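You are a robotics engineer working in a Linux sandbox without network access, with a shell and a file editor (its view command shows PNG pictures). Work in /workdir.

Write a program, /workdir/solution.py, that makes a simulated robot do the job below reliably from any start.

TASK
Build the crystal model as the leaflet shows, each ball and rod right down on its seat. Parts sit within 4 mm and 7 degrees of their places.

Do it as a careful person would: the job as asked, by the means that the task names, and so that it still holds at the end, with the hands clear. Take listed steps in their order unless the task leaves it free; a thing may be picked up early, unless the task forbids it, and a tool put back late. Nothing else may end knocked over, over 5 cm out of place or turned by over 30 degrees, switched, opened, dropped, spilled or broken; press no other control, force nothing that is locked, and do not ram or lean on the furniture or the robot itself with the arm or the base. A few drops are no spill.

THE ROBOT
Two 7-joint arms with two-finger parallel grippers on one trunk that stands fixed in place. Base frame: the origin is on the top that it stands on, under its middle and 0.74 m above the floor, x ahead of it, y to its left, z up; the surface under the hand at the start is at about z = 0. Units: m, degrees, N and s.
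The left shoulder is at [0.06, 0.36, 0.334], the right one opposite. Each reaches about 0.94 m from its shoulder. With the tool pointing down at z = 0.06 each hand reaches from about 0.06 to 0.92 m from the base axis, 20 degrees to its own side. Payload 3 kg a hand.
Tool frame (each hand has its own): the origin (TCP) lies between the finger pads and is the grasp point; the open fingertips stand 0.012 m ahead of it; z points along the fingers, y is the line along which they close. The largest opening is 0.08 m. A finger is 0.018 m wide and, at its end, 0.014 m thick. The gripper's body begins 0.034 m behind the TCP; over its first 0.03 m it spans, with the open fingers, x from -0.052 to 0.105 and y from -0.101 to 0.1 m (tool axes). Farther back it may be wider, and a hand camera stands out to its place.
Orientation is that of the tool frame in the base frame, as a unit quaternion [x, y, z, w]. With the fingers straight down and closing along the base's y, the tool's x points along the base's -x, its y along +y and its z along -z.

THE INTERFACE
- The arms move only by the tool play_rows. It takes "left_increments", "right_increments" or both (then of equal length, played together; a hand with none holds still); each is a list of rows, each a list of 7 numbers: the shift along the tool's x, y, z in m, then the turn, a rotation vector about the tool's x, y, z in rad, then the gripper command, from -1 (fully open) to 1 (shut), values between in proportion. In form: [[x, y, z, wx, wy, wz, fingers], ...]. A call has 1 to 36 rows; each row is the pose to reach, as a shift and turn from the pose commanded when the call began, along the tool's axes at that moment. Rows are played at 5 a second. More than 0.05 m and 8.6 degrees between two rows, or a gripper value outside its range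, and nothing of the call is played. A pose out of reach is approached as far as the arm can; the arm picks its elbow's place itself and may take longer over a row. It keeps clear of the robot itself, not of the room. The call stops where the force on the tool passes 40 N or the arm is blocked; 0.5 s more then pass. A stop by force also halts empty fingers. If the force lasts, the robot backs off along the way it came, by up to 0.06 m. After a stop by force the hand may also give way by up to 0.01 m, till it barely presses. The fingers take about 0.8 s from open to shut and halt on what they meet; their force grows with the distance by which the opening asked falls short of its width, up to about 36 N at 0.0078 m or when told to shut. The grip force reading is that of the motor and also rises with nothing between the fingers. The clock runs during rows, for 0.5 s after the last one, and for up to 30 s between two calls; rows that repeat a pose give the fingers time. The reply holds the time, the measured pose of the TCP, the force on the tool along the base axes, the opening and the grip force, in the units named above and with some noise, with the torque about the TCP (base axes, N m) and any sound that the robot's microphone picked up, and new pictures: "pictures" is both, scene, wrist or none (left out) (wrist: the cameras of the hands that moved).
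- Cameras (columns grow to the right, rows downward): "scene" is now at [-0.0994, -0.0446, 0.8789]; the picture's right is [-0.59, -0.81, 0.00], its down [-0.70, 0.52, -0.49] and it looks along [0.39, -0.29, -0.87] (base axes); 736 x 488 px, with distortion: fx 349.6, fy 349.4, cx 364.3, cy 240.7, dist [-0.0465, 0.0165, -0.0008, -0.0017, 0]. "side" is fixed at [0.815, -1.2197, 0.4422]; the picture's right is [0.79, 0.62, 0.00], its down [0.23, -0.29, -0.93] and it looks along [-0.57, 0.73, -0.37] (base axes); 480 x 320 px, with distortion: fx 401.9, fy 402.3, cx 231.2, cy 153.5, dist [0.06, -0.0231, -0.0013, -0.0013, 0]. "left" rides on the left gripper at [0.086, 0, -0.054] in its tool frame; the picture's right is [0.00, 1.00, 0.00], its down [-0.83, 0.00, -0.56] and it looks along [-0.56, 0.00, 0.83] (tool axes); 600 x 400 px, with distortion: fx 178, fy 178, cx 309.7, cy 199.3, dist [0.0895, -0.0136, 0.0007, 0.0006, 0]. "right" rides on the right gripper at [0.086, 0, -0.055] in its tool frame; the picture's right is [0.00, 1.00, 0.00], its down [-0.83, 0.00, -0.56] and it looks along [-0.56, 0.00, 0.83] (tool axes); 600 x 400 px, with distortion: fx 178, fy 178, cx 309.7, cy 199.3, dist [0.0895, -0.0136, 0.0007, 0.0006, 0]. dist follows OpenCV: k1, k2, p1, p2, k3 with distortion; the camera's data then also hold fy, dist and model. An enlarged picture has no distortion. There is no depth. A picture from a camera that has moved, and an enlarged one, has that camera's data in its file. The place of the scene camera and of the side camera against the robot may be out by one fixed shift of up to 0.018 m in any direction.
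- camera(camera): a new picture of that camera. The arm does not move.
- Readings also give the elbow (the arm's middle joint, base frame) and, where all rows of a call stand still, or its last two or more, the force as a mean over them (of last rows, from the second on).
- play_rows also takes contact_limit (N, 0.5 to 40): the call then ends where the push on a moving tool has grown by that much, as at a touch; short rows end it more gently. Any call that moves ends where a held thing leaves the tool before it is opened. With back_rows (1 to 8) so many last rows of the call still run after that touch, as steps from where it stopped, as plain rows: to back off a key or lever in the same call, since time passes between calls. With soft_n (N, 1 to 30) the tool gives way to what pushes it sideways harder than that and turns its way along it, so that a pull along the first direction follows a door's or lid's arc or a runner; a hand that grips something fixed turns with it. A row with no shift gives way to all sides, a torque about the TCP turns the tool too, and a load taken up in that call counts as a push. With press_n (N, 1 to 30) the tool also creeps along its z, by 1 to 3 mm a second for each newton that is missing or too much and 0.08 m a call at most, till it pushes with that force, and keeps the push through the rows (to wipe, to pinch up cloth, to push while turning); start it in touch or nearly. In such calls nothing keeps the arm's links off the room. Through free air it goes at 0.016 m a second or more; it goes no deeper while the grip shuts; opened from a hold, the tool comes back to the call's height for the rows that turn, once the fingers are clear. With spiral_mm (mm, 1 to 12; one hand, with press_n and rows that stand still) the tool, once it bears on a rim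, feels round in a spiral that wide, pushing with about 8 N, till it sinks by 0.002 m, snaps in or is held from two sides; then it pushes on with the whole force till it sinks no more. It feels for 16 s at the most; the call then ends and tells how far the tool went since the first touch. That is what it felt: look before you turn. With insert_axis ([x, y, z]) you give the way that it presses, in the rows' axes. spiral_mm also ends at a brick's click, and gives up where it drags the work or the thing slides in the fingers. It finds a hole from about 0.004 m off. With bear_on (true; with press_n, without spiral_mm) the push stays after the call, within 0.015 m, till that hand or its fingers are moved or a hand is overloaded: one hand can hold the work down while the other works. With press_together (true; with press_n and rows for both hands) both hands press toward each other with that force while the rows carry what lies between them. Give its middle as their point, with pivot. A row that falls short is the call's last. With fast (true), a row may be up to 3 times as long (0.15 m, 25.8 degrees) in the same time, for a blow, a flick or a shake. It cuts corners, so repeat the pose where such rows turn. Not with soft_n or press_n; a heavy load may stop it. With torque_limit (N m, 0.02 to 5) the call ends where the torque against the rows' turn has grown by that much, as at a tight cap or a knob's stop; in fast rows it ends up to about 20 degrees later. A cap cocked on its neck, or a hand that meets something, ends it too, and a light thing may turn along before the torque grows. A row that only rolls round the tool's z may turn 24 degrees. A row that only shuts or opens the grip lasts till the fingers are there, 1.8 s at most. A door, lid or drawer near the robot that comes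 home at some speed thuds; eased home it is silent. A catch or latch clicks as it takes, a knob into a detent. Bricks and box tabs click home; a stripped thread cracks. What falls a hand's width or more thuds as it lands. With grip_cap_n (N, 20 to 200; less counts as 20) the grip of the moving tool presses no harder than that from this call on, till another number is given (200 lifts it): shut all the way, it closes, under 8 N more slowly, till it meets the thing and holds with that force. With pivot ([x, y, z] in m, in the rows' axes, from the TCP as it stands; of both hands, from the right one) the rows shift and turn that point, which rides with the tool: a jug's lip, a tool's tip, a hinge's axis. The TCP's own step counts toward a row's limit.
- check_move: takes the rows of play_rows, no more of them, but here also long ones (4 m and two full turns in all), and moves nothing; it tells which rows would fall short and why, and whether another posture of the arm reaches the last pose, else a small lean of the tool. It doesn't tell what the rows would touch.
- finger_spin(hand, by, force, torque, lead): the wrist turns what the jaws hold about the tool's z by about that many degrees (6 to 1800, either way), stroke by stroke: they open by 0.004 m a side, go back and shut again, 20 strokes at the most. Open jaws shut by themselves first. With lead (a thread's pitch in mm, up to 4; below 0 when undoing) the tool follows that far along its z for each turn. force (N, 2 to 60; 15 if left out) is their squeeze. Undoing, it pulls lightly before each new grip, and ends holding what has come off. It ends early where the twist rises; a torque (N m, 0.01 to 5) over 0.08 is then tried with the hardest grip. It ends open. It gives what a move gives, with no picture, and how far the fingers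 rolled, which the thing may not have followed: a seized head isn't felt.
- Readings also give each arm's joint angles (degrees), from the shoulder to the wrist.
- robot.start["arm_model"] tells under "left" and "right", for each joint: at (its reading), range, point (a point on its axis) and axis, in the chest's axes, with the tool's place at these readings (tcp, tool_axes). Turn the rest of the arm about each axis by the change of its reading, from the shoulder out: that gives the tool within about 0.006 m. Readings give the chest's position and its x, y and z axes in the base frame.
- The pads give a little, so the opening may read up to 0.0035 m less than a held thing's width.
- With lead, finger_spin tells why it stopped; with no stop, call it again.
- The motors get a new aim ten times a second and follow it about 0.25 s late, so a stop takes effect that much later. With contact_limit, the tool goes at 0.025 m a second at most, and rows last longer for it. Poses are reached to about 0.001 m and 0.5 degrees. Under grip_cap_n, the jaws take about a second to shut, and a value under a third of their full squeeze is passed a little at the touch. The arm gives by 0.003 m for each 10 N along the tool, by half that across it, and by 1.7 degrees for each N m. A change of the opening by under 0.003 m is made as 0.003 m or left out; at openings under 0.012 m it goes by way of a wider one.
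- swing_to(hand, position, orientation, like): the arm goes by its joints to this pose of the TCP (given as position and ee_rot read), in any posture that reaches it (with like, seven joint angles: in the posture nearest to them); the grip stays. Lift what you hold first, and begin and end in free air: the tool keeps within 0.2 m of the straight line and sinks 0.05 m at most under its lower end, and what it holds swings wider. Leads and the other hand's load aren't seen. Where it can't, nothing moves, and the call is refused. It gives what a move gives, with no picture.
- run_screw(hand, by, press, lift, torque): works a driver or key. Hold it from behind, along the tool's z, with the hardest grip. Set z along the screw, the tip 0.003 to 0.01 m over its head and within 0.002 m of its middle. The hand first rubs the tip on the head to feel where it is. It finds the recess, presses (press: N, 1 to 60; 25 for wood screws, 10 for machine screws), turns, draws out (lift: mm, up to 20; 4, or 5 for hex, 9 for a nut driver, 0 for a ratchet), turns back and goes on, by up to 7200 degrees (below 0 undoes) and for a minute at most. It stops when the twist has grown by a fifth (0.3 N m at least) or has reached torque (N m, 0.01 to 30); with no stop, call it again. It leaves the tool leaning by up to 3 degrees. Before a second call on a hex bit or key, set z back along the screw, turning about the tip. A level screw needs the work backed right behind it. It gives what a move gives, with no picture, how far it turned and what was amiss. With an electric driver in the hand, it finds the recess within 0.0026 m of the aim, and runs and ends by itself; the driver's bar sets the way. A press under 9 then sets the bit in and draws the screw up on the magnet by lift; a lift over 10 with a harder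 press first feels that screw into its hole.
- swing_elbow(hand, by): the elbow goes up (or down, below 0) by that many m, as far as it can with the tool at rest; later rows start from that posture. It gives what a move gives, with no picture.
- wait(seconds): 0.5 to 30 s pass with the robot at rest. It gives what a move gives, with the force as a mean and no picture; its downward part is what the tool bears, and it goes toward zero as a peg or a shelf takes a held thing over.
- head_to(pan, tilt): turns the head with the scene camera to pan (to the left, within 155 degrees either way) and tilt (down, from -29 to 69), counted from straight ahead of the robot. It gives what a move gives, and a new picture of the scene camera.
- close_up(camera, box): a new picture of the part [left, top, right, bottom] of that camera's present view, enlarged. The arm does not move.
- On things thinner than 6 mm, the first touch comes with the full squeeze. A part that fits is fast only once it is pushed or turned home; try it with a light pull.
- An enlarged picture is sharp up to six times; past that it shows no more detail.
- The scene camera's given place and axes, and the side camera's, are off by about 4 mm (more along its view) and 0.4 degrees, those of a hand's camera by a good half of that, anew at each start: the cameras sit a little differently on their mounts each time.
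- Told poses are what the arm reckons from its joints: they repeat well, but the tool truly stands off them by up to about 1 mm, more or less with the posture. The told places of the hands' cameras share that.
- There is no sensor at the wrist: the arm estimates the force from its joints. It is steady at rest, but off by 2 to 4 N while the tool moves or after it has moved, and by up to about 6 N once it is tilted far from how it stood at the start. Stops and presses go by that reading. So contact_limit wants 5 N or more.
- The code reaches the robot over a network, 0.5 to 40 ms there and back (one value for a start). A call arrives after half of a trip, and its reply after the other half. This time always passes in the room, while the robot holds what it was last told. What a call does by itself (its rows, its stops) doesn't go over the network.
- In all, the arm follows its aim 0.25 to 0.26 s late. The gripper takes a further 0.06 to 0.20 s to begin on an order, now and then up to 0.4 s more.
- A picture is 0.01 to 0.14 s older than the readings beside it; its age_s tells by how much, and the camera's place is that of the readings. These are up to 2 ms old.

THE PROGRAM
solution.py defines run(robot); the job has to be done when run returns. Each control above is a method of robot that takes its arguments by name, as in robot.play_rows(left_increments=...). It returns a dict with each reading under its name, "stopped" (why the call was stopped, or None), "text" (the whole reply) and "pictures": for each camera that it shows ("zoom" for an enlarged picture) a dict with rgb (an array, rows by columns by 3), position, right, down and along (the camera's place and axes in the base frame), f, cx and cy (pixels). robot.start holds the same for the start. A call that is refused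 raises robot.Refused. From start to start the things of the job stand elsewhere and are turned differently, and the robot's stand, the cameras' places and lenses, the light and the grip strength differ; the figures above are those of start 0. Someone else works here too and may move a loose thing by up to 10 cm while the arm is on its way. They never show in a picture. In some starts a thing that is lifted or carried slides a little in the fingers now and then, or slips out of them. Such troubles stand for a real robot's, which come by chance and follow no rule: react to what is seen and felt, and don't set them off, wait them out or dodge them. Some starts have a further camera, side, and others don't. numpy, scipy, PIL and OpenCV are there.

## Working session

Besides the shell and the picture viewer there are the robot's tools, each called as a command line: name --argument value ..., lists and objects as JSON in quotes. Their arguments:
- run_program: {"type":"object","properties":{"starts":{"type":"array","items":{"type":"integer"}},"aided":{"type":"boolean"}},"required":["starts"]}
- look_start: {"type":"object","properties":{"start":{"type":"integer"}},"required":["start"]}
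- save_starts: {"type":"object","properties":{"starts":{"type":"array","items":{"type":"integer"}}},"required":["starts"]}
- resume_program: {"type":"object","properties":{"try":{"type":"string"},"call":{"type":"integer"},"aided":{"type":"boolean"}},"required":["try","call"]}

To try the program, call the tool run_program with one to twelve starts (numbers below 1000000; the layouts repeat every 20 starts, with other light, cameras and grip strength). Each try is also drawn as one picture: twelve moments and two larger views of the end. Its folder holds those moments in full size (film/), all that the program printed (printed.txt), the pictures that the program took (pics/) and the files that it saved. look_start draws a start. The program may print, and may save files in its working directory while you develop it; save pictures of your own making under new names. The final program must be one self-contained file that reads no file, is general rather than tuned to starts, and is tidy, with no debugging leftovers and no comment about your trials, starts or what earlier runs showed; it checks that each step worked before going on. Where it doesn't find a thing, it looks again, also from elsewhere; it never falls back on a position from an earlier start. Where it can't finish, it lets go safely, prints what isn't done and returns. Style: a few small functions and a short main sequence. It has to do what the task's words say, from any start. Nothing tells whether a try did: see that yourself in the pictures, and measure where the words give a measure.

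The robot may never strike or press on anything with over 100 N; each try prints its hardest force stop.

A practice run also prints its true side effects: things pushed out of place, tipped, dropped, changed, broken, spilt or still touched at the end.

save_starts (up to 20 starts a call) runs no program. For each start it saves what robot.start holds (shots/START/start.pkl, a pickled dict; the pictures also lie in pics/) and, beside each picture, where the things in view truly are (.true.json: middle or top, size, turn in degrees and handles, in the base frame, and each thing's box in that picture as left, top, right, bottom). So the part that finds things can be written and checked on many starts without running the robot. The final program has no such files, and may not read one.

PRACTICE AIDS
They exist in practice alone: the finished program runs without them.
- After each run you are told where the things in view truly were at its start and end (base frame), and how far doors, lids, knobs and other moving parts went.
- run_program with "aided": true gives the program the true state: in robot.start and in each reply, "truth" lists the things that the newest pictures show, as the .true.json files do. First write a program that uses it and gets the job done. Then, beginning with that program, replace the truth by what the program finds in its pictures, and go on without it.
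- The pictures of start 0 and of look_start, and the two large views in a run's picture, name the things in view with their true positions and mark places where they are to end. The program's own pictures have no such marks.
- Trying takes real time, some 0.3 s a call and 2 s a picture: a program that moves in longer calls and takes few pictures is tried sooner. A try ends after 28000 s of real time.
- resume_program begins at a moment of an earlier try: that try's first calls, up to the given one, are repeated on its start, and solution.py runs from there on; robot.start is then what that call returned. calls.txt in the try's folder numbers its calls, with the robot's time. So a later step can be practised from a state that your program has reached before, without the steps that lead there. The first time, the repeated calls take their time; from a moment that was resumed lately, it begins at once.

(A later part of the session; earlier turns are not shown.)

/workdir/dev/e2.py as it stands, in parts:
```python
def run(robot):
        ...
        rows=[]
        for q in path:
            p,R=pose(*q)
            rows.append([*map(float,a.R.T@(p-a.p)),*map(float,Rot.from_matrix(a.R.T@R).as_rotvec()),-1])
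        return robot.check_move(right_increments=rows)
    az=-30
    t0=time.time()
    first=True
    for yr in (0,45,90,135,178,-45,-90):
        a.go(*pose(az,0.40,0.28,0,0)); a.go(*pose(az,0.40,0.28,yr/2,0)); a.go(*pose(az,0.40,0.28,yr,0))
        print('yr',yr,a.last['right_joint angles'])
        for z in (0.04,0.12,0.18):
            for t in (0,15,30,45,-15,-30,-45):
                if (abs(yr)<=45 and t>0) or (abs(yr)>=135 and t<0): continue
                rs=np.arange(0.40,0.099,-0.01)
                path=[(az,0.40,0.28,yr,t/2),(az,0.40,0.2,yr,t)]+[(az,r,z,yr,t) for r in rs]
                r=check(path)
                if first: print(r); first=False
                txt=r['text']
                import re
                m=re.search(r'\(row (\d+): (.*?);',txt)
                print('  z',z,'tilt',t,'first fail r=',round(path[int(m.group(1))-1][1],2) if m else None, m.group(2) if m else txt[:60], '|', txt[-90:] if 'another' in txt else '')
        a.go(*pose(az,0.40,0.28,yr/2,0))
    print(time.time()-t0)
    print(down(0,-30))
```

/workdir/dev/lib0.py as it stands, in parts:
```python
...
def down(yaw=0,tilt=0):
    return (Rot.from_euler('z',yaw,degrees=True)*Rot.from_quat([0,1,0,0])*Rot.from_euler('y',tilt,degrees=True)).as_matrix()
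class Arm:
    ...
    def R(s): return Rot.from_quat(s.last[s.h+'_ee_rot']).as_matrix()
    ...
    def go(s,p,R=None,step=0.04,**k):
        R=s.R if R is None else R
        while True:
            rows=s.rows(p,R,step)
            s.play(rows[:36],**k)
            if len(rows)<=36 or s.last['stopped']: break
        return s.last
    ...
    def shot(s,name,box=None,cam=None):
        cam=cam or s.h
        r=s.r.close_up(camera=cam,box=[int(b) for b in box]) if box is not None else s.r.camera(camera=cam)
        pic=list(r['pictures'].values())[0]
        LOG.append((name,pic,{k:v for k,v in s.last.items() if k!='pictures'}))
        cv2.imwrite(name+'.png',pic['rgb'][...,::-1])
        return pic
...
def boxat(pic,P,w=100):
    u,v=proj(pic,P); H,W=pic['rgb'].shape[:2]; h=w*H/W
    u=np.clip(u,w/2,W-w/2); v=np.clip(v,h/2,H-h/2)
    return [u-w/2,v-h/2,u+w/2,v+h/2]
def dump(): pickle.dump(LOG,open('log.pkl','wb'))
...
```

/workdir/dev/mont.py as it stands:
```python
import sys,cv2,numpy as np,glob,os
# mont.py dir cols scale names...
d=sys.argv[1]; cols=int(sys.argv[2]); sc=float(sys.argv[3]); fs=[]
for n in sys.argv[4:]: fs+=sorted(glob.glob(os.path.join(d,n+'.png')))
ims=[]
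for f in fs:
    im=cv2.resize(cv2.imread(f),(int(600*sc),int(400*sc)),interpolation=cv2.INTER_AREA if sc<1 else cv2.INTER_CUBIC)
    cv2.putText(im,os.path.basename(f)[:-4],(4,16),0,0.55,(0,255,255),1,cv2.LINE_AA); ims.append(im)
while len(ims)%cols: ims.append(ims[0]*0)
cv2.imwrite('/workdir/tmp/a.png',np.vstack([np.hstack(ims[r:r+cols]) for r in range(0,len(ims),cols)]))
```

run_program --starts '[0]'

```text
start 0: the program ran to its end; ended at 53 s after 130 calls; force stops 0; side effects: none; picture: runs/005_start0/film.png
truly, at the start (base frame, m): crystal model base middle [0.255, -0.5, 0.018], turned 95.0 degrees; green ball middle [0.356, -0.881, 0.025], turned 87.0 degrees; green ball middle [0.359, -0.827, 0.025], turned 87.0 degrees; green ball middle [0.363, -0.719, 0.025], turned 87.0 degrees; green ball middle [0.366, -0.665, 0.025], turned 87.0 degrees; green ball middle [0.301, -0.878, 0.025], turned 87.0 degrees; green ball middle [0.306, -0.77, 0.025], turned 87.0 degrees; green ball middle [0.308, -0.717, 0.025], turned 87.0 degrees; green ball middle [0.311, -0.663, 0.025], turned 87.0 degrees; red ball middle [0.361, -0.773, 0.025], turned 87.0 degrees; red ball middle [0.304, -0.824, 0.025], turned 87.0 degrees; square frame middle [0.188, -0.765, 0.021], turned 87.0 degrees; stemmed red ball middle [0.305, -0.322, 0.073], turned 92.0 degrees; corner rod middle [0.185, -0.327, 0.075], turned 92.0 degrees; stemmed red ball middle [0.303, -0.262, 0.073], turned 92.0 degrees; corner rod middle [0.183, -0.267, 0.075], turned 92.0 degrees
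truly, at the end (base frame, m): crystal model base middle [0.255, -0.5, 0.018], turned 95.0 degrees; green ball middle [0.356, -0.881, 0.025], turned 87.0 degrees; green ball middle [0.359, -0.827, 0.025], turned 87.0 degrees; green ball middle [0.363, -0.719, 0.025], turned 87.0 degrees; green ball middle [0.366, -0.665, 0.025], turned 87.0 degrees; green ball middle [0.301, -0.878, 0.025], turned 87.0 degrees; green ball middle [0.306, -0.77, 0.025], turned 87.0 degrees; green ball middle [0.308, -0.717, 0.025], turned 87.0 degrees; green ball middle [0.311, -0.663, 0.025], turned 87.0 degrees; red ball middle [0.361, -0.773, 0.025], turned 87.0 degrees; red ball middle [0.304, -0.824, 0.025], turned 87.0 degrees; square frame middle [0.188, -0.765, 0.021], turned 87.0 degrees; stemmed red ball middle [0.305, -0.322, 0.073], turned 92.0 degrees; corner rod middle [0.185, -0.327, 0.075], turned 92.0 degrees; stemmed red ball middle [0.303, -0.262, 0.073], turned 92.0 degrees; corner rod middle [0.183, -0.267, 0.075], turned 92.0 degrees
he arm would meet the robot's body | 
  z 0.12 tilt 0 first fail r= 0.25 joint 4 at its end (1 is at the shoulder) | 
  z 0.12 tilt -15 first fail r= 0.29 the arm would meet the robot's body | 
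  z 0.12 tilt -30 first fail r= 0.25 the arm would meet the robot's body | 
  z 0.12 tilt -45 first fail r= 0.25 the arm would meet the robot's body | 
  z 0.18 tilt 0 first fail r= 0.24 joint 2, 4 at its end (1 is at the shoulder) | 
  z 0.18 tilt -15 first fail r= 0.28 joint 2, 4 at its end (1 is at the shoulder) | 
  z 0.18 tilt -30 first fail r= 0.32 joint 4 at its end (1 is at the shoulder) | 
  z 0.18 tilt -45 first fail r= 0.32 joint 4 at its end (1 is at the shoulder) | 
yr -90 [-32.7, -21.9, 2.8, 149.9, 1.1, 52.0, 89.4]
  z 0.04 tilt 0 first fail r= 0.2 joint 4, 6 at its end (1 is at the shoulder) | 
  z 0.04 tilt 15 first fail r= 0.2 joint 4 at its end (1 is at the shoulder) | 
  z 0.04 tilt 30 first fail r= 0.2 joint 4 at its end (1 is at the shoulder) | 
  z 0.04 tilt 45 first fail r= 0.19 the arm would meet the robot's body | 
  z 0.04 tilt -15 first fail r= 0.19 the arm would meet the robot's body | 
  z 0.04 tilt -30 first fail r= 0.19 joint 4 at its end (1 is at the shoulder) | 
  z 0.04 tilt -45 first fail r= 0.19 the arm would meet the robot's body | 
  z 0.12 tilt 0 first fail r= 0.26 joint 4 at its end (1 is at the shoulder) | 
  z 0.12 tilt 15 first fail r= 0.25 joint 4 at its end (1 is at the shoulder) | 
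  z 0.12 tilt 30 first fail r= 0.23 joint 4 at its end (1 is at the shoulder) | 
  z 0.12 tilt 45 first fail r= 0.18 joint 4 at its end (1 is at the shoulder) | 
  z 0.12 tilt -15 first fail r= 0.25 joint 4 at its end (1 is at the shoulder) | 
  z 0.12 tilt -30 first fail r= 0.24 the arm would meet the robot's body | 
  z 0.12 tilt -45 first fail r= 0.23 the arm would meet the robot's body | 
  z 0.18 tilt 0 first fail r= 0.24 joint 2, 4 at its end (1 is at the shoulder) | 
  z 0.18 tilt 15 first fail r= 0.23 joint 2, 4 at its end (1 is at the shoulder) | 
  z 0.18 tilt 30 first fail r= 0.21 joint 2, 4 at its end (1 is at the shoulder) | 
  z 0.18 tilt 45 first fail r= 0.17 joint 2, 4 at its end (1 is at the shoulder) | 
  z 0.18 tilt -15 first fail r= 0.24 joint 2, 4 at its end (1 is at the shoulder) | 
  z 0.18 tilt -30 first fail r= 0.25 the arm would meet the robot's body | 
  z 0.18 tilt -45 first fail r= 0.24 the arm would meet the robot's body | 
83.29257845878601
[[-0.866  0.     0.5  ]
 [ 0.     1.     0.   ]
 [-0.5    0.    -0.866]]
```

```bash
cd /workdir; head -c 500 runs/005_start0/printed.txt; echo; grep -v "^{" runs/005_start0/printed.txt | sed 's/the arm would meet the robot.s body/BODY/; s/ at its end (1 is at the shoulder)//; s/first fail//' | awk '/^yr/{print; next}{printf "%s", $0; if(++n%4==0) print ""}' | head -50
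```

```text
yr 0 [-17.6, -22.5, -12.3, 150.0, -6.1, 52.1, 4.7]
{'stopped': None, 'text': "right hand would fall short: row 23, 24, 25, 26, 27, 28, 29, 30, 31, 32, 33 (row 23: the arm would meet the robot's body; short by 0.008 m and 0.0 degrees; no clear posture reaches the last pose from here)", 'right hand would fall short': "row 23, 24, 25, 26, 27, 28, 29, 30, 31, 32, 33 (row 23: the arm would meet the robot's body; short by 0.008 m and 0.0 degrees; no clear posture reaches the last pose from here)", 'pi
yr 0 [-17.6, -22.5, -12.3, 150.0, -6.1, 52.1, 4.7]
  z 0.04 tilt 0  r= 0.2 BODY |   z 0.04 tilt -15  r= 0.23 BODY |   z 0.04 tilt -30  r= 0.25 BODY |   z 0.04 tilt -45  r= 0.39 joint 5 | 
  z 0.12 tilt 0  r= 0.25 joint 4 |   z 0.12 tilt -15  r= 0.3 BODY |   z 0.12 tilt -30  r= 0.24 joint 4, 5 |   z 0.12 tilt -45  r= 0.33 BODY | 
  z 0.18 tilt 0  r= 0.24 joint 2, 4 |   z 0.18 tilt -15  r= 0.3 joint 4 |   z 0.18 tilt -30  r= 0.23 joint 4, 5 |   z 0.18 tilt -45  r= 0.29 joint 4, 5 | 
yr 45 [-10.2, -23.2, -19.7, 149.6, -9.2, 52.8, -38.0]
  z 0.04 tilt 0  r= 0.16 BODY |   z 0.04 tilt -15  r= 0.18 BODY |   z 0.04 tilt -30  r= 0.2 BODY |   z 0.04 tilt -45  r= 0.22 BODY | 
  z 0.12 tilt 0  r= 0.25 joint 4 |   z 0.12 tilt -15  r= 0.28 joint 4 |   z 0.12 tilt -30  r= 0.25 BODY |   z 0.12 tilt -45  r= 0.26 BODY | 
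  z 0.18 tilt 0  r= 0.24 joint 2, 4 |   z 0.18 tilt -15  r= 0.28 joint 4 |   z 0.18 tilt -30  r= 0.32 joint 4 |   z 0.18 tilt -45  r= 0.32 joint 4 | 
yr 90 [-3.1, -24.5, -26.7, 149.6, -13.6, 53.2, -79.7]
  z 0.04 tilt 0  r= 0.2 joint 4, 6 |   z 0.04 tilt 15  r= 0.2 joint 4 |   z 0.04 tilt 30  r= 0.2 joint 4 |   z 0.04 tilt 45  r= 0.19 BODY | 
  z 0.04 tilt -15  r= 0.2 joint 4 |   z 0.04 tilt -30  r= 0.19 joint 4 |   z 0.04 tilt -45  r= 0.19 BODY |   z 0.12 tilt 0  r= 0.25 joint 4 | 
  z 0.12 tilt 15  r= 0.26 BODY |   z 0.12 tilt 30  r= 0.24 BODY |   z 0.12 tilt 45  r= 0.21 BODY |   z 0.12 tilt -15  r= 0.25 joint 4 | 
  z 0.12 tilt -30  r= 0.23 joint 4 |   z 0.12 tilt -45  r= 0.19 joint 4 |   z 0.18 tilt 0  r= 0.24 joint 2, 4 |   z 0.18 tilt 15  r= 0.25 BODY | 
  z 0.18 tilt 30  r= 0.23 BODY |   z 0.18 tilt 45  r= 0.2 BODY |   z 0.18 tilt -15  r= 0.23 joint 2, 4 |   z 0.18 tilt -30  r= 0.21 joint 2, 4 | 
  z 0.18 tilt -45  r= 0.17 joint 2, 4 | yr 135 [4.6, -26.4, -34.2, 149.3, -17.7, 54.1, -121.2]
  z 0.04 tilt 0  r= 0.15 BODY |   z 0.04 tilt 15  r= 0.17 joint 4 |   z 0.04 tilt 30  r= 0.2 BODY | 
  z 0.04 tilt 45  r= 0.23 joint 4 |   z 0.12 tilt 0  r= 0.25 joint 4 |   z 0.12 tilt 15  r= 0.29 BODY |   z 0.12 tilt 30  r= 0.25 BODY | 
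  z 0.12 tilt 45  r= 0.29 joint 4 |   z 0.18 tilt 0  r= 0.24 joint 2, 4 |   z 0.18 tilt 15  r= 0.29 joint 4 |   z 0.18 tilt 30  r= 0.31 joint 4 | 
  z 0.18 tilt 45  r= 0.32 joint 4 | yr 178 [12.0, -28.9, -41.1, 149.0, -23.0, 55.7, -159.6]
  z 0.04 tilt 0  r= 0.14 BODY |   z 0.04 tilt 15  r= 0.24 BODY |   z 0.04 tilt 30  r= 0.25 BODY | 
  z 0.04 tilt 45  r= 0.39 joint 5 |   z 0.12 tilt 0  r= 0.27 BODY |   z 0.12 tilt 15  r= 0.31 BODY |   z 0.12 tilt 30  r= 0.27 BODY | 
  z 0.12 tilt 45  r= 0.35 BODY |   z 0.18 tilt 0  r= 0.26 BODY |   z 0.18 tilt 15  r= 0.31 BODY |   z 0.18 tilt 30  r= 0.23 joint 4, 5 | 
  z 0.18 tilt 45  r= 0.32 BODY | yr -45 [-25.7, -22.1, -4.2, 150.1, -2.2, 51.7, 46.7]
  z 0.04 tilt 0  r= 0.16 BODY |   z 0.04 tilt -15  r= 0.2 BODY |   z 0.04 tilt -30  r= 0.21 BODY | 
  z 0.04 tilt -45  r= 0.23 BODY |   z 0.12 tilt 0  r= 0.25 joint 4 |   z 0.12 tilt -15  r= 0.29 BODY |   z 0.12 tilt -30  r= 0.25 BODY | 
  z 0.12 tilt -45  r= 0.25 BODY |   z 0.18 tilt 0  r= 0.24 joint 2, 4 |   z 0.18 tilt -15  r= 0.28 joint 2, 4 |   z 0.18 tilt -30  r= 0.32 joint 4 | 
  z 0.18 tilt -45  r= 0.32 joint 4 | yr -90 [-32.7, -21.9, 2.8, 149.9, 1.1, 52.0, 89.4]
  z 0.04 tilt 0  r= 0.2 joint 4, 6 |   z 0.04 tilt 15  r= 0.2 joint 4 |   z 0.04 tilt 30  r= 0.2 joint 4 | 
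  z 0.04 tilt 45  r= 0.19 BODY |   z 0.04 tilt -15  r= 0.19 BODY |   z 0.04 tilt -30  r= 0.19 joint 4 |   z 0.04 tilt -45  r= 0.19 BODY | 
  z 0.12 tilt 0  r= 0.26 joint 4 |   z 0.12 tilt 15  r= 0.25 joint 4 |   z 0.12 tilt 30  r= 0.23 joint 4 |   z 0.12 tilt 45  r= 0.18 joint 4 | 
  z 0.12 tilt -15  r= 0.25 joint 4 |   z 0.12 tilt -30  r= 0.24 BODY |   z 0.12 tilt -45  r= 0.23 BODY |   z 0.18 tilt 0  r= 0.24 joint 2, 4 | 
  z 0.18 tilt 15  r= 0.23 joint 2, 4 |   z 0.18 tilt 30  r= 0.21 joint 2, 4 |   z 0.18 tilt 45  r= 0.17 joint 2, 4 |   z 0.18 tilt -15  r= 0.24 joint 2, 4 | 
  z 0.18 tilt -30  r= 0.25 BODY |   z 0.18 tilt -45  r= 0.24 BODY | 83.29257845878601[[-0.866  0.     0.5  ]
 [ 0.     1.     0.   ] [-0.5    0.    -0.866]]
```

```bash
cd /workdir; python3 - <<'EOF'
s=open('dev/e2.py').read()
s=s.replace("for yr in (0,45,90,135,178,-45,-90):","for yr in (0,30,60,120,150,178,-30,-60):")
s=s.replace("for t in (0,15,30,45,-15,-30,-45):\n                if (abs(yr)<=45 and t>0) or (abs(yr)>=135 and t<0): continue","for t in (15,25,35,45,60):\n                t=t if abs(yr)<90 else -t")
s=s.replace("if first: print(r); first=False","")
s=s.replace("print('  z',z,'tilt',t,'first fail r=',round(path[int(m.group(1))-1][1],2) if m else None, m.group(2) if m else txt[:60], '|', txt[-90:] if 'another' in txt else '')","print('  z',z,'t',t,'r',round(path[int(m.group(1))-1][1],2) if m else None, m.group(2)[:14].replace('the arm would ','BODY') if m else 'ok', '|', 'OTHER' if 'another' in txt else '',end='\\n' if abs(t)==60 else '')")
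open('dev/e2.py','w').write(s)
EOF
cat dev/lib0.py dev/e2.py > solution.py
```

```text
(no output)
```

run_program --starts '[0]'

```text
start 0: the program ran to its end; ended at 58 s after 152 calls; force stops 0; side effects: none; picture: runs/006_start0/film.png
truly, at the start (base frame, m): crystal model base middle [0.255, -0.5, 0.018], turned 95.0 degrees; green ball middle [0.356, -0.881, 0.025], turned 87.0 degrees; green ball middle [0.359, -0.827, 0.025], turned 87.0 degrees; green ball middle [0.363, -0.719, 0.025], turned 87.0 degrees; green ball middle [0.366, -0.665, 0.025], turned 87.0 degrees; green ball middle [0.301, -0.878, 0.025], turned 87.0 degrees; green ball middle [0.306, -0.77, 0.025], turned 87.0 degrees; green ball middle [0.308, -0.717, 0.025], turned 87.0 degrees; green ball middle [0.311, -0.663, 0.025], turned 87.0 degrees; red ball middle [0.361, -0.773, 0.025], turned 87.0 degrees; red ball middle [0.304, -0.824, 0.025], turned 87.0 degrees; square frame middle [0.188, -0.765, 0.021], turned 87.0 degrees; stemmed red ball middle [0.305, -0.322, 0.073], turned 92.0 degrees; corner rod middle [0.185, -0.327, 0.075], turned 92.0 degrees; stemmed red ball middle [0.303, -0.262, 0.073], turned 92.0 degrees; corner rod middle [0.183, -0.267, 0.075], turned 92.0 degrees
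truly, at the end (base frame, m): crystal model base middle [0.255, -0.5, 0.018], turned 95.0 degrees; green ball middle [0.356, -0.881, 0.025], turned 87.0 degrees; green ball middle [0.359, -0.827, 0.025], turned 87.0 degrees; green ball middle [0.363, -0.719, 0.025], turned 87.0 degrees; green ball middle [0.366, -0.665, 0.025], turned 87.0 degrees; green ball middle [0.301, -0.878, 0.025], turned 87.0 degrees; green ball middle [0.306, -0.77, 0.025], turned 87.0 degrees; green ball middle [0.308, -0.717, 0.025], turned 87.0 degrees; green ball middle [0.311, -0.663, 0.025], turned 87.0 degrees; red ball middle [0.361, -0.773, 0.025], turned 87.0 degrees; red ball middle [0.304, -0.824, 0.025], turned 87.0 degrees; square frame middle [0.188, -0.765, 0.021], turned 87.0 degrees; stemmed red ball middle [0.305, -0.322, 0.073], turned 92.0 degrees; corner rod middle [0.185, -0.327, 0.075], turned 92.0 degrees; stemmed red ball middle [0.303, -0.262, 0.073], turned 92.0 degrees; corner rod middle [0.183, -0.267, 0.075], turned 92.0 degrees
14 BODY |   z 0.12 t -60 r 0.14 BODY | 
  z 0.18 t -15 r 0.2 joint 2, 4 at  |   z 0.18 t -25 r 0.17 joint 2, 4 at  |   z 0.18 t -35 r 0.14 joint 2, 4 at  |   z 0.18 t -45 r 0.12 BODY |   z 0.18 t -60 r 0.12 BODY | 
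yr 150 [7.4, -27.1, -36.8, 149.0, -19.3, 55.0, -134.9]
  z 0.04 t -15 r 0.18 joint 4, 7 at  |   z 0.04 t -25 r 0.15 joint 4, 7 at  |   z 0.04 t -35 r 0.12 joint 4, 7 at  |   z 0.04 t -45 r 0.12 BODY |   z 0.04 t -60 r 0.12 BODY | 
  z 0.12 t -15 r 0.2 joint 2, 4, 7  |   z 0.12 t -25 r 0.17 joint 4, 7 at  |   z 0.12 t -35 r 0.14 joint 4, 7 at  |   z 0.12 t -45 r 0.12 BODY |   z 0.12 t -60 r 0.12 BODY | 
  z 0.18 t -15 r 0.19 joint 2, 4, 7  |   z 0.18 t -25 r 0.17 BODY |   z 0.18 t -35 r 0.13 BODY |   z 0.18 t -45 r 0.1 BODY |   z 0.18 t -60 r None ok | 
yr 178 [11.9, -28.9, -41.3, 149.2, -22.8, 55.4, -160.0]
  z 0.04 t -15 r 0.21 joint 4, 7 at  |   z 0.04 t -25 r 0.17 joint 4, 7 at  |   z 0.04 t -35 r 0.13 joint 4, 7 at  |   z 0.04 t -45 r 0.1 BODY |   z 0.04 t -60 r 0.1 BODY | 
  z 0.12 t -15 r 0.22 BODY |   z 0.12 t -25 r 0.18 BODY |   z 0.12 t -35 r 0.14 BODY |   z 0.12 t -45 r 0.1 BODY |   z 0.12 t -60 r 0.1 BODY | 
  z 0.18 t -15 r 0.19 BODY |   z 0.18 t -25 r 0.15 BODY |   z 0.18 t -35 r 0.11 BODY |   z 0.18 t -45 r None ok |   z 0.18 t -60 r None ok | 
yr -30 [-23.3, -22.1, -6.6, 149.8, -3.2, 52.2, 32.5]
  z 0.04 t 15 r 0.18 joint 4 at its |   z 0.04 t 25 r 0.16 BODY |   z 0.04 t 35 r 0.15 joint 4 at its |   z 0.04 t 45 r 0.13 BODY |   z 0.04 t 60 r 0.12 BODY | 
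  z 0.12 t 15 r 0.2 joint 4 at its |   z 0.12 t 25 r 0.16 joint 2, 4 at  |   z 0.12 t 35 r 0.12 joint 2, 4 at  |   z 0.12 t 45 r 0.13 joint 4 at its |   z 0.12 t 60 r 0.12 BODY | 
  z 0.18 t 15 r 0.19 joint 2, 4 at  |   z 0.18 t 25 r 0.16 BODY |   z 0.18 t 35 r 0.13 BODY |   z 0.18 t 45 r 0.11 BODY |   z 0.18 t 60 r None ok | 
yr -60 [-28.0, -21.9, -1.9, 149.8, -1.1, 52.2, 61.1]
  z 0.04 t 15 r 0.21 joint 4 at its |   z 0.04 t 25 r 0.17 joint 4 at its |   z 0.04 t 35 r 0.16 joint 4 at its |   z 0.04 t 45 r 0.14 BODY |   z 0.04 t 60 r 0.14 BODY | 
  z 0.12 t 15 r 0.22 joint 4 at its |   z 0.12 t 25 r 0.19 joint 4 at its |   z 0.12 t 35 r 0.15 joint 2, 4 at  |   z 0.12 t 45 r 0.14 BODY |   z 0.12 t 60 r 0.14 BODY | 
  z 0.18 t 15 r 0.2 joint 2, 4 at  |   z 0.18 t 25 r 0.17 joint 2, 4 at  |   z 0.18 t 35 r 0.16 BODY |   z 0.18 t 45 r 0.16 joint 4 at its |   z 0.18 t 60 r 0.11 joint 4 at its | 
104.44527888298035
[[-0.866  0.     0.5  ]
 [ 0.     1.     0.   ]
 [-0.5    0.    -0.866]]
```

```bash
cd /workdir; cat runs/006_start0/printed.txt
```

```text
yr 0 [-17.6, -22.8, -12.5, 150.3, -5.9, 51.7, 4.5]
  z 0.04 t 15 r 0.18 joint 4 at its |   z 0.04 t 25 r 0.16 BODY |   z 0.04 t 35 r 0.15 joint 4 at its |   z 0.04 t 45 r 0.12 BODY |   z 0.04 t 60 r 0.1 BODY | 
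  z 0.12 t 15 r 0.2 joint 4 at its |   z 0.12 t 25 r 0.16 joint 4 at its |   z 0.12 t 35 r 0.11 joint 2, 4 at  |   z 0.12 t 45 r 0.12 joint 4 at its |   z 0.12 t 60 r 0.1 BODY | 
  z 0.18 t 15 r 0.18 joint 2, 4 at  |   z 0.18 t 25 r 0.15 BODY |   z 0.18 t 35 r 0.14 BODY |   z 0.18 t 45 r 0.11 BODY |   z 0.18 t 60 r None ok | 
yr 30 [-12.8, -23.0, -17.1, 149.9, -8.4, 52.3, -23.1]
  z 0.04 t 15 r 0.18 joint 4 at its |   z 0.04 t 25 r 0.15 joint 4 at its |   z 0.04 t 35 r 0.15 joint 4 at its |   z 0.04 t 45 r 0.13 BODY |   z 0.04 t 60 r 0.13 BODY | 
  z 0.12 t 15 r 0.2 joint 2, 4 at  |   z 0.12 t 25 r 0.16 joint 2, 4 at  |   z 0.12 t 35 r 0.15 BODY |   z 0.12 t 45 r 0.13 joint 4 at its |   z 0.12 t 60 r 0.13 BODY | 
  z 0.18 t 15 r 0.2 BODY |   z 0.18 t 25 r 0.16 joint 2, 4 at  |   z 0.18 t 35 r 0.13 BODY |   z 0.18 t 45 r 0.12 BODY |   z 0.18 t 60 r None ok | 
yr 60 [-7.9, -23.6, -22.0, 149.8, -10.7, 52.6, -51.5]
  z 0.04 t 15 r 0.2 joint 4 at its |   z 0.04 t 25 r 0.17 joint 4 at its |   z 0.04 t 35 r 0.17 joint 4 at its |   z 0.04 t 45 r 0.15 BODY |   z 0.04 t 60 r 0.14 BODY | 
  z 0.12 t 15 r 0.22 joint 2, 4 at  |   z 0.12 t 25 r 0.21 BODY |   z 0.12 t 35 r 0.18 BODY |   z 0.12 t 45 r 0.16 joint 4 at its |   z 0.12 t 60 r 0.14 BODY | 
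  z 0.18 t 15 r 0.22 BODY |   z 0.18 t 25 r 0.19 BODY |   z 0.18 t 35 r 0.17 BODY |   z 0.18 t 45 r 0.15 BODY |   z 0.18 t 60 r 0.11 BODY | 
yr 120 [2.2, -25.5, -31.8, 149.2, -16.2, 54.3, -107.3]
  z 0.04 t -15 r 0.2 joint 4 at its |   z 0.04 t -25 r 0.17 joint 4 at its |   z 0.04 t -35 r 0.14 joint 4 at its |   z 0.04 t -45 r 0.14 BODY |   z 0.04 t -60 r 0.14 BODY | 
  z 0.12 t -15 r 0.22 joint 4 at its |   z 0.12 t -25 r 0.19 joint 4 at its |   z 0.12 t -35 r 0.15 joint 2, 4 at  |   z 0.12 t -45 r 0.14 BODY |   z 0.12 t -60 r 0.14 BODY | 
  z 0.18 t -15 r 0.2 joint 2, 4 at  |   z 0.18 t -25 r 0.17 joint 2, 4 at  |   z 0.18 t -35 r 0.14 joint 2, 4 at  |   z 0.18 t -45 r 0.12 BODY |   z 0.18 t -60 r 0.12 BODY | 
yr 150 [7.4, -27.1, -36.8, 149.0, -19.3, 55.0, -134.9]
  z 0.04 t -15 r 0.18 joint 4, 7 at  |   z 0.04 t -25 r 0.15 joint 4, 7 at  |   z 0.04 t -35 r 0.12 joint 4, 7 at  |   z 0.04 t -45 r 0.12 BODY |   z 0.04 t -60 r 0.12 BODY | 
  z 0.12 t -15 r 0.2 joint 2, 4, 7  |   z 0.12 t -25 r 0.17 joint 4, 7 at  |   z 0.12 t -35 r 0.14 joint 4, 7 at  |   z 0.12 t -45 r 0.12 BODY |   z 0.12 t -60 r 0.12 BODY | 
  z 0.18 t -15 r 0.19 joint 2, 4, 7  |   z 0.18 t -25 r 0.17 BODY |   z 0.18 t -35 r 0.13 BODY |   z 0.18 t -45 r 0.1 BODY |   z 0.18 t -60 r None ok | 
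yr 178 [11.9, -28.9, -41.3, 149.2, -22.8, 55.4, -160.0]
  z 0.04 t -15 r 0.21 joint 4, 7 at  |   z 0.04 t -25 r 0.17 joint 4, 7 at  |   z 0.04 t -35 r 0.13 joint 4, 7 at  |   z 0.04 t -45 r 0.1 BODY |   z 0.04 t -60 r 0.1 BODY | 
  z 0.12 t -15 r 0.22 BODY |   z 0.12 t -25 r 0.18 BODY |   z 0.12 t -35 r 0.14 BODY |   z 0.12 t -45 r 0.1 BODY |   z 0.12 t -60 r 0.1 BODY | 
  z 0.18 t -15 r 0.19 BODY |   z 0.18 t -25 r 0.15 BODY |   z 0.18 t -35 r 0.11 BODY |   z 0.18 t -45 r None ok |   z 0.18 t -60 r None ok | 
yr -30 [-23.3, -22.1, -6.6, 149.8, -3.2, 52.2, 32.5]
  z 0.04 t 15 r 0.18 joint 4 at its |   z 0.04 t 25 r 0.16 BODY |   z 0.04 t 35 r 0.15 joint 4 at its |   z 0.04 t 45 r 0.13 BODY |   z 0.04 t 60 r 0.12 BODY | 
  z 0.12 t 15 r 0.2 joint 4 at its |   z 0.12 t 25 r 0.16 joint 2, 4 at  |   z 0.12 t 35 r 0.12 joint 2, 4 at  |   z 0.12 t 45 r 0.13 joint 4 at its |   z 0.12 t 60 r 0.12 BODY | 
  z 0.18 t 15 r 0.19 joint 2, 4 at  |   z 0.18 t 25 r 0.16 BODY |   z 0.18 t 35 r 0.13 BODY |   z 0.18 t 45 r 0.11 BODY |   z 0.18 t 60 r None ok | 
yr -60 [-28.0, -21.9, -1.9, 149.8, -1.1, 52.2, 61.1]
  z 0.04 t 15 r 0.21 joint 4 at its |   z 0.04 t 25 r 0.17 joint 4 at its |   z 0.04 t 35 r 0.16 joint 4 at its |   z 0.04 t 45 r 0.14 BODY |   z 0.04 t 60 r 0.14 BODY | 
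  z 0.12 t 15 r 0.22 joint 4 at its |   z 0.12 t 25 r 0.19 joint 4 at its |   z 0.12 t 35 r 0.15 joint 2, 4 at  |   z 0.12 t 45 r 0.14 BODY |   z 0.12 t 60 r 0.14 BODY | 
  z 0.18 t 15 r 0.2 joint 2, 4 at  |   z 0.18 t 25 r 0.17 joint 2, 4 at  |   z 0.18 t 35 r 0.16 BODY |   z 0.18 t 45 r 0.16 joint 4 at its |   z 0.18 t 60 r 0.11 joint 4 at its | 
104.44527888298035
[[-0.866  0.     0.5  ]
 [ 0.     1.     0.   ]
 [-0.5    0.    -0.866]]
```

```bash
cd /workdir; cat > dev/e3.py <<'EOF'
def run(robot):
    a=Arm(robot)
    side=robot.start['pictures']['side']; print({k:v for k,v in side.items() if k!='rgb'})
    C=np.array(side['position'])
    P=np.array([0.46,-0.72,0.30])
    d=P-C; az=np.degrees(np.arctan2(d[1],d[0])); print(az)
    a.go([0.35,-0.75,0.33],down(-20))
    for i,y in enumerate([az-90,az-180,az-270]):
        a.go(P,down((y+ (az-90 if i==0 else y+90))/2)); a.go(P,down(y)); a.go(P,down(y))
        a.shot(f'g{i}',boxat(side,P+[0,0,0.04],260),'side')
    # left arm camera looks at the right gripper
    b=Arm(robot,'left'); b.last=a.last
    a.go([0.45,-0.6,0.35],down(-60)); a.go([0.45,-0.45,0.35],down(0))
    b.last=a.last
    b.go([0.5,0.1,0.40],down(-45,-20)); b.go([0.45,-0.08,0.35],down(-90,-56)); print(b.last['text'])
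    a.last=b.last
    for i,y in enumerate([0,90,180-1,90,0,-90]):
        a.go([0.45,-0.45,0.40],down(y)); a.go([0.45,-0.45,0.40],down(y))
        p=a.shot(f'h{i}',None,'left')
        a.shot(f'k{i}',boxat(p,[0.45,-0.45,0.47],200),'left')
    dump()
EOF
cat dev/lib0.py dev/e3.py > solution.py
```

```text
(no output)
```

run_program --starts '[5]'

```text
start 5: the program ran to its end; ended at 45 s after 41 calls; force stops 0; side effects: none; picture: runs/007_start5/film.png
truly, at the start (base frame, m): crystal model base middle [0.306, -0.491, 0.018], turned 90.0 degrees; green ball middle [0.457, -0.879, 0.025], turned 91.0 degrees; green ball middle [0.456, -0.825, 0.025], turned 91.0 degrees; green ball middle [0.453, -0.717, 0.025], turned 91.0 degrees; green ball middle [0.452, -0.663, 0.025], turned 91.0 degrees; green ball middle [0.402, -0.88, 0.025], turned 91.0 degrees; green ball middle [0.4, -0.772, 0.025], turned 91.0 degrees; green ball middle [0.398, -0.718, 0.025], turned 91.0 degrees; green ball middle [0.397, -0.664, 0.025], turned 91.0 degrees; red ball middle [0.455, -0.771, 0.025], turned 91.0 degrees; red ball middle [0.401, -0.826, 0.025], turned 91.0 degrees; square frame middle [0.282, -0.775, 0.021], turned 91.0 degrees; stemmed red ball middle [0.385, -0.32, 0.073], turned 90.0 degrees; corner rod middle [0.265, -0.32, 0.075], turned 90.0 degrees; stemmed red ball middle [0.385, -0.26, 0.073], turned 90.0 degrees; corner rod middle [0.265, -0.26, 0.075], turned 90.0 degrees
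truly, at the end (base frame, m): crystal model base middle [0.306, -0.491, 0.018], turned 90.0 degrees; green ball middle [0.457, -0.879, 0.025], turned 91.0 degrees; green ball middle [0.456, -0.825, 0.025], turned 91.0 degrees; green ball middle [0.453, -0.717, 0.025], turned 91.0 degrees; green ball middle [0.452, -0.663, 0.025], turned 91.0 degrees; green ball middle [0.402, -0.88, 0.025], turned 91.0 degrees; green ball middle [0.4, -0.772, 0.025], turned 91.0 degrees; green ball middle [0.398, -0.718, 0.025], turned 91.0 degrees; green ball middle [0.397, -0.664, 0.025], turned 91.0 degrees; red ball middle [0.455, -0.771, 0.025], turned 91.0 degrees; red ball middle [0.401, -0.826, 0.025], turned 91.0 degrees; square frame middle [0.282, -0.775, 0.021], turned 91.0 degrees; stemmed red ball middle [0.385, -0.32, 0.073], turned 90.0 degrees; corner rod middle [0.265, -0.32, 0.075], turned 90.0 degrees; stemmed red ball middle [0.385, -0.26, 0.073], turned 90.0 degrees; corner rod middle [0.265, -0.26, 0.075], turned 90.0 degrees
{'position': array([ 0.8695, -1.2187,  0.3479]), 'right': array([0.8001, 0.5999, 0.    ]), 'down': array([ 0.1571, -0.2095, -0.9651]), 'along': array([-0.5789,  0.7722, -0.2619]), 'f': 421.3, 'cx': 231.2, 'cy': 153.5, 'fy': 421.7, 'dist': array([ 0.06  , -0.0231, -0.0013, -0.0013,  0.    ]), 'model': 'radial', 'age_s': 0.047}
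129.39061397419167
clock: 24.2
left_position: [0.4508, -0.0805, 0.3501]
left_ee_rot: [0.621, 0.629, -0.331, 0.331]
left_force: [0.4, -1.9, 0.2]
left_moment: [0.15, -0.06, 0.09]
left_finger_gap: 0.0801
left_finger_force: 0.1
left_joint angles: [59.6, -3.9, -16.3, 130.8, 79.1, 36.7, -107.5]
left_elbow: [0.109, 0.3223, 0.655]
right_position: [0.4502, -0.4501, 0.3505]
right_ee_rot: [0.003, 1.0, -0.002, -0.002]
right_force: [-1.7, -0.4, 2.4]
right_moment: [-0.01, -0.26, -0.04]
right_finger_gap: 0.0801
right_finger_force: 0.1
right_joint angles: [-33.4, -28.1, 18.6, 142.7, 9.3, 64.6, -20.6]
right_elbow: [0.0079, -0.294, 0.6501]
left joints allow a turn about the tool's z of: [100.0, -220.0]
chest position: [0.0001, 0.0, 0.3341]
chest axes: [[1.0, -0.0001, 0.0], [0.0001, 1.0, 0.0], [0.0, 0.0, 1.0]]
head pan, tilt: [-33.0, 58.0]
```

```bash
cd /workdir; python3 dev/mont.py runs/007_start5 3 1 g0 g1 g2 h0 k0 k1 k2 k5 h5
```

```text
(no output)
```

View /workdir/tmp/a.png

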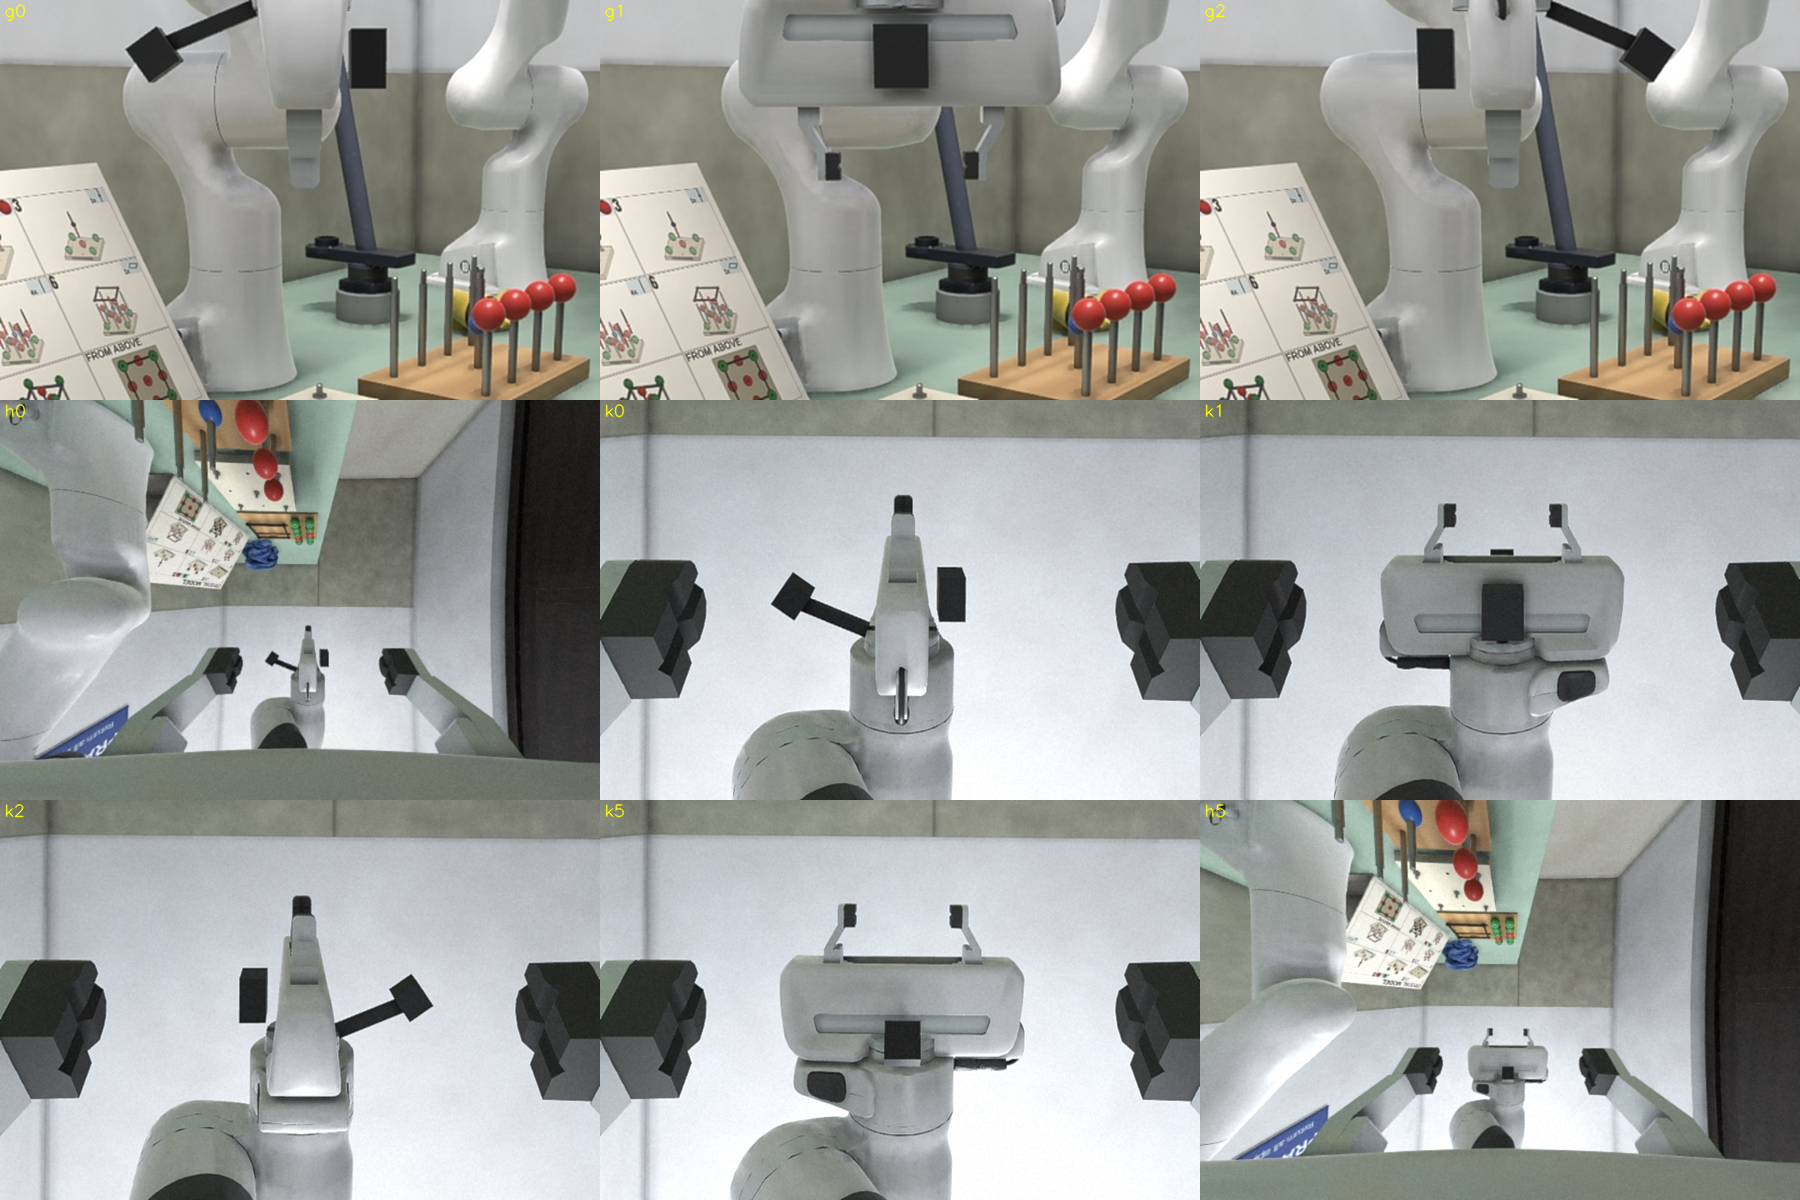

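```bash
cd /workdir; cat > tmp/m.py <<'EOF'
import sys; sys.path.insert(0,'dev')
from lib0 import *
L={n:(p,s) for n,p,s in pickle.load(open('runs/007_start5/log.pkl','rb'))}
out=[]
for n,ax in (('k0',0),('k2',0),('k5',1)):
    p,s=L[n]; R=Rot.from_quat(s['right_ee_rot']).as_matrix(); P=np.array(s['right_position'])
    us=np.arange(-0.13,0.13,0.0004); zs=np.arange(-0.30,0.03,0.0004)
    U,Z=np.meshgrid(us,zs)
    W=P+U[...,None]*R[:,ax]+Z[...,None]*R[:,2]
    d=W-p['position']; x=p['cx']+p['f']*(d@p['right'])/(d@p['along']); y=p['cy']+p['f']*(d@p['down'])/(d@p['along'])
    im=cv2.remap(p['rgb'][...,::-1].copy(),x.astype('f4'),y.astype('f4'),cv2.INTER_CUBIC)
    for u in np.arange(-0.12,0.13,0.02):
        c=int(round((u+0.13)/0.0004)); cv2.line(im,(c,0),(c,2000),(0,0,255) if abs(u)<1e-6 else (255,160,0),1); cv2.putText(im,str(int(round(u*1000))),(c,815),0,0.4,(0,0,255))
    for z in np.arange(-0.28,0.03,0.02):
        c=int(round((z+0.30)/0.0004)); cv2.line(im,(0,c),(2000,c),(0,0,255) if abs(z)<1e-6 else (255,160,0),1); cv2.putText(im,str(int(round(z*1000))),(0,c),0,0.4,(0,0,255))
    out.append(im)
cv2.imwrite('tmp/a.png',np.hstack(out))
EOF
python3 tmp/m.py
```

```text
(no output)
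```

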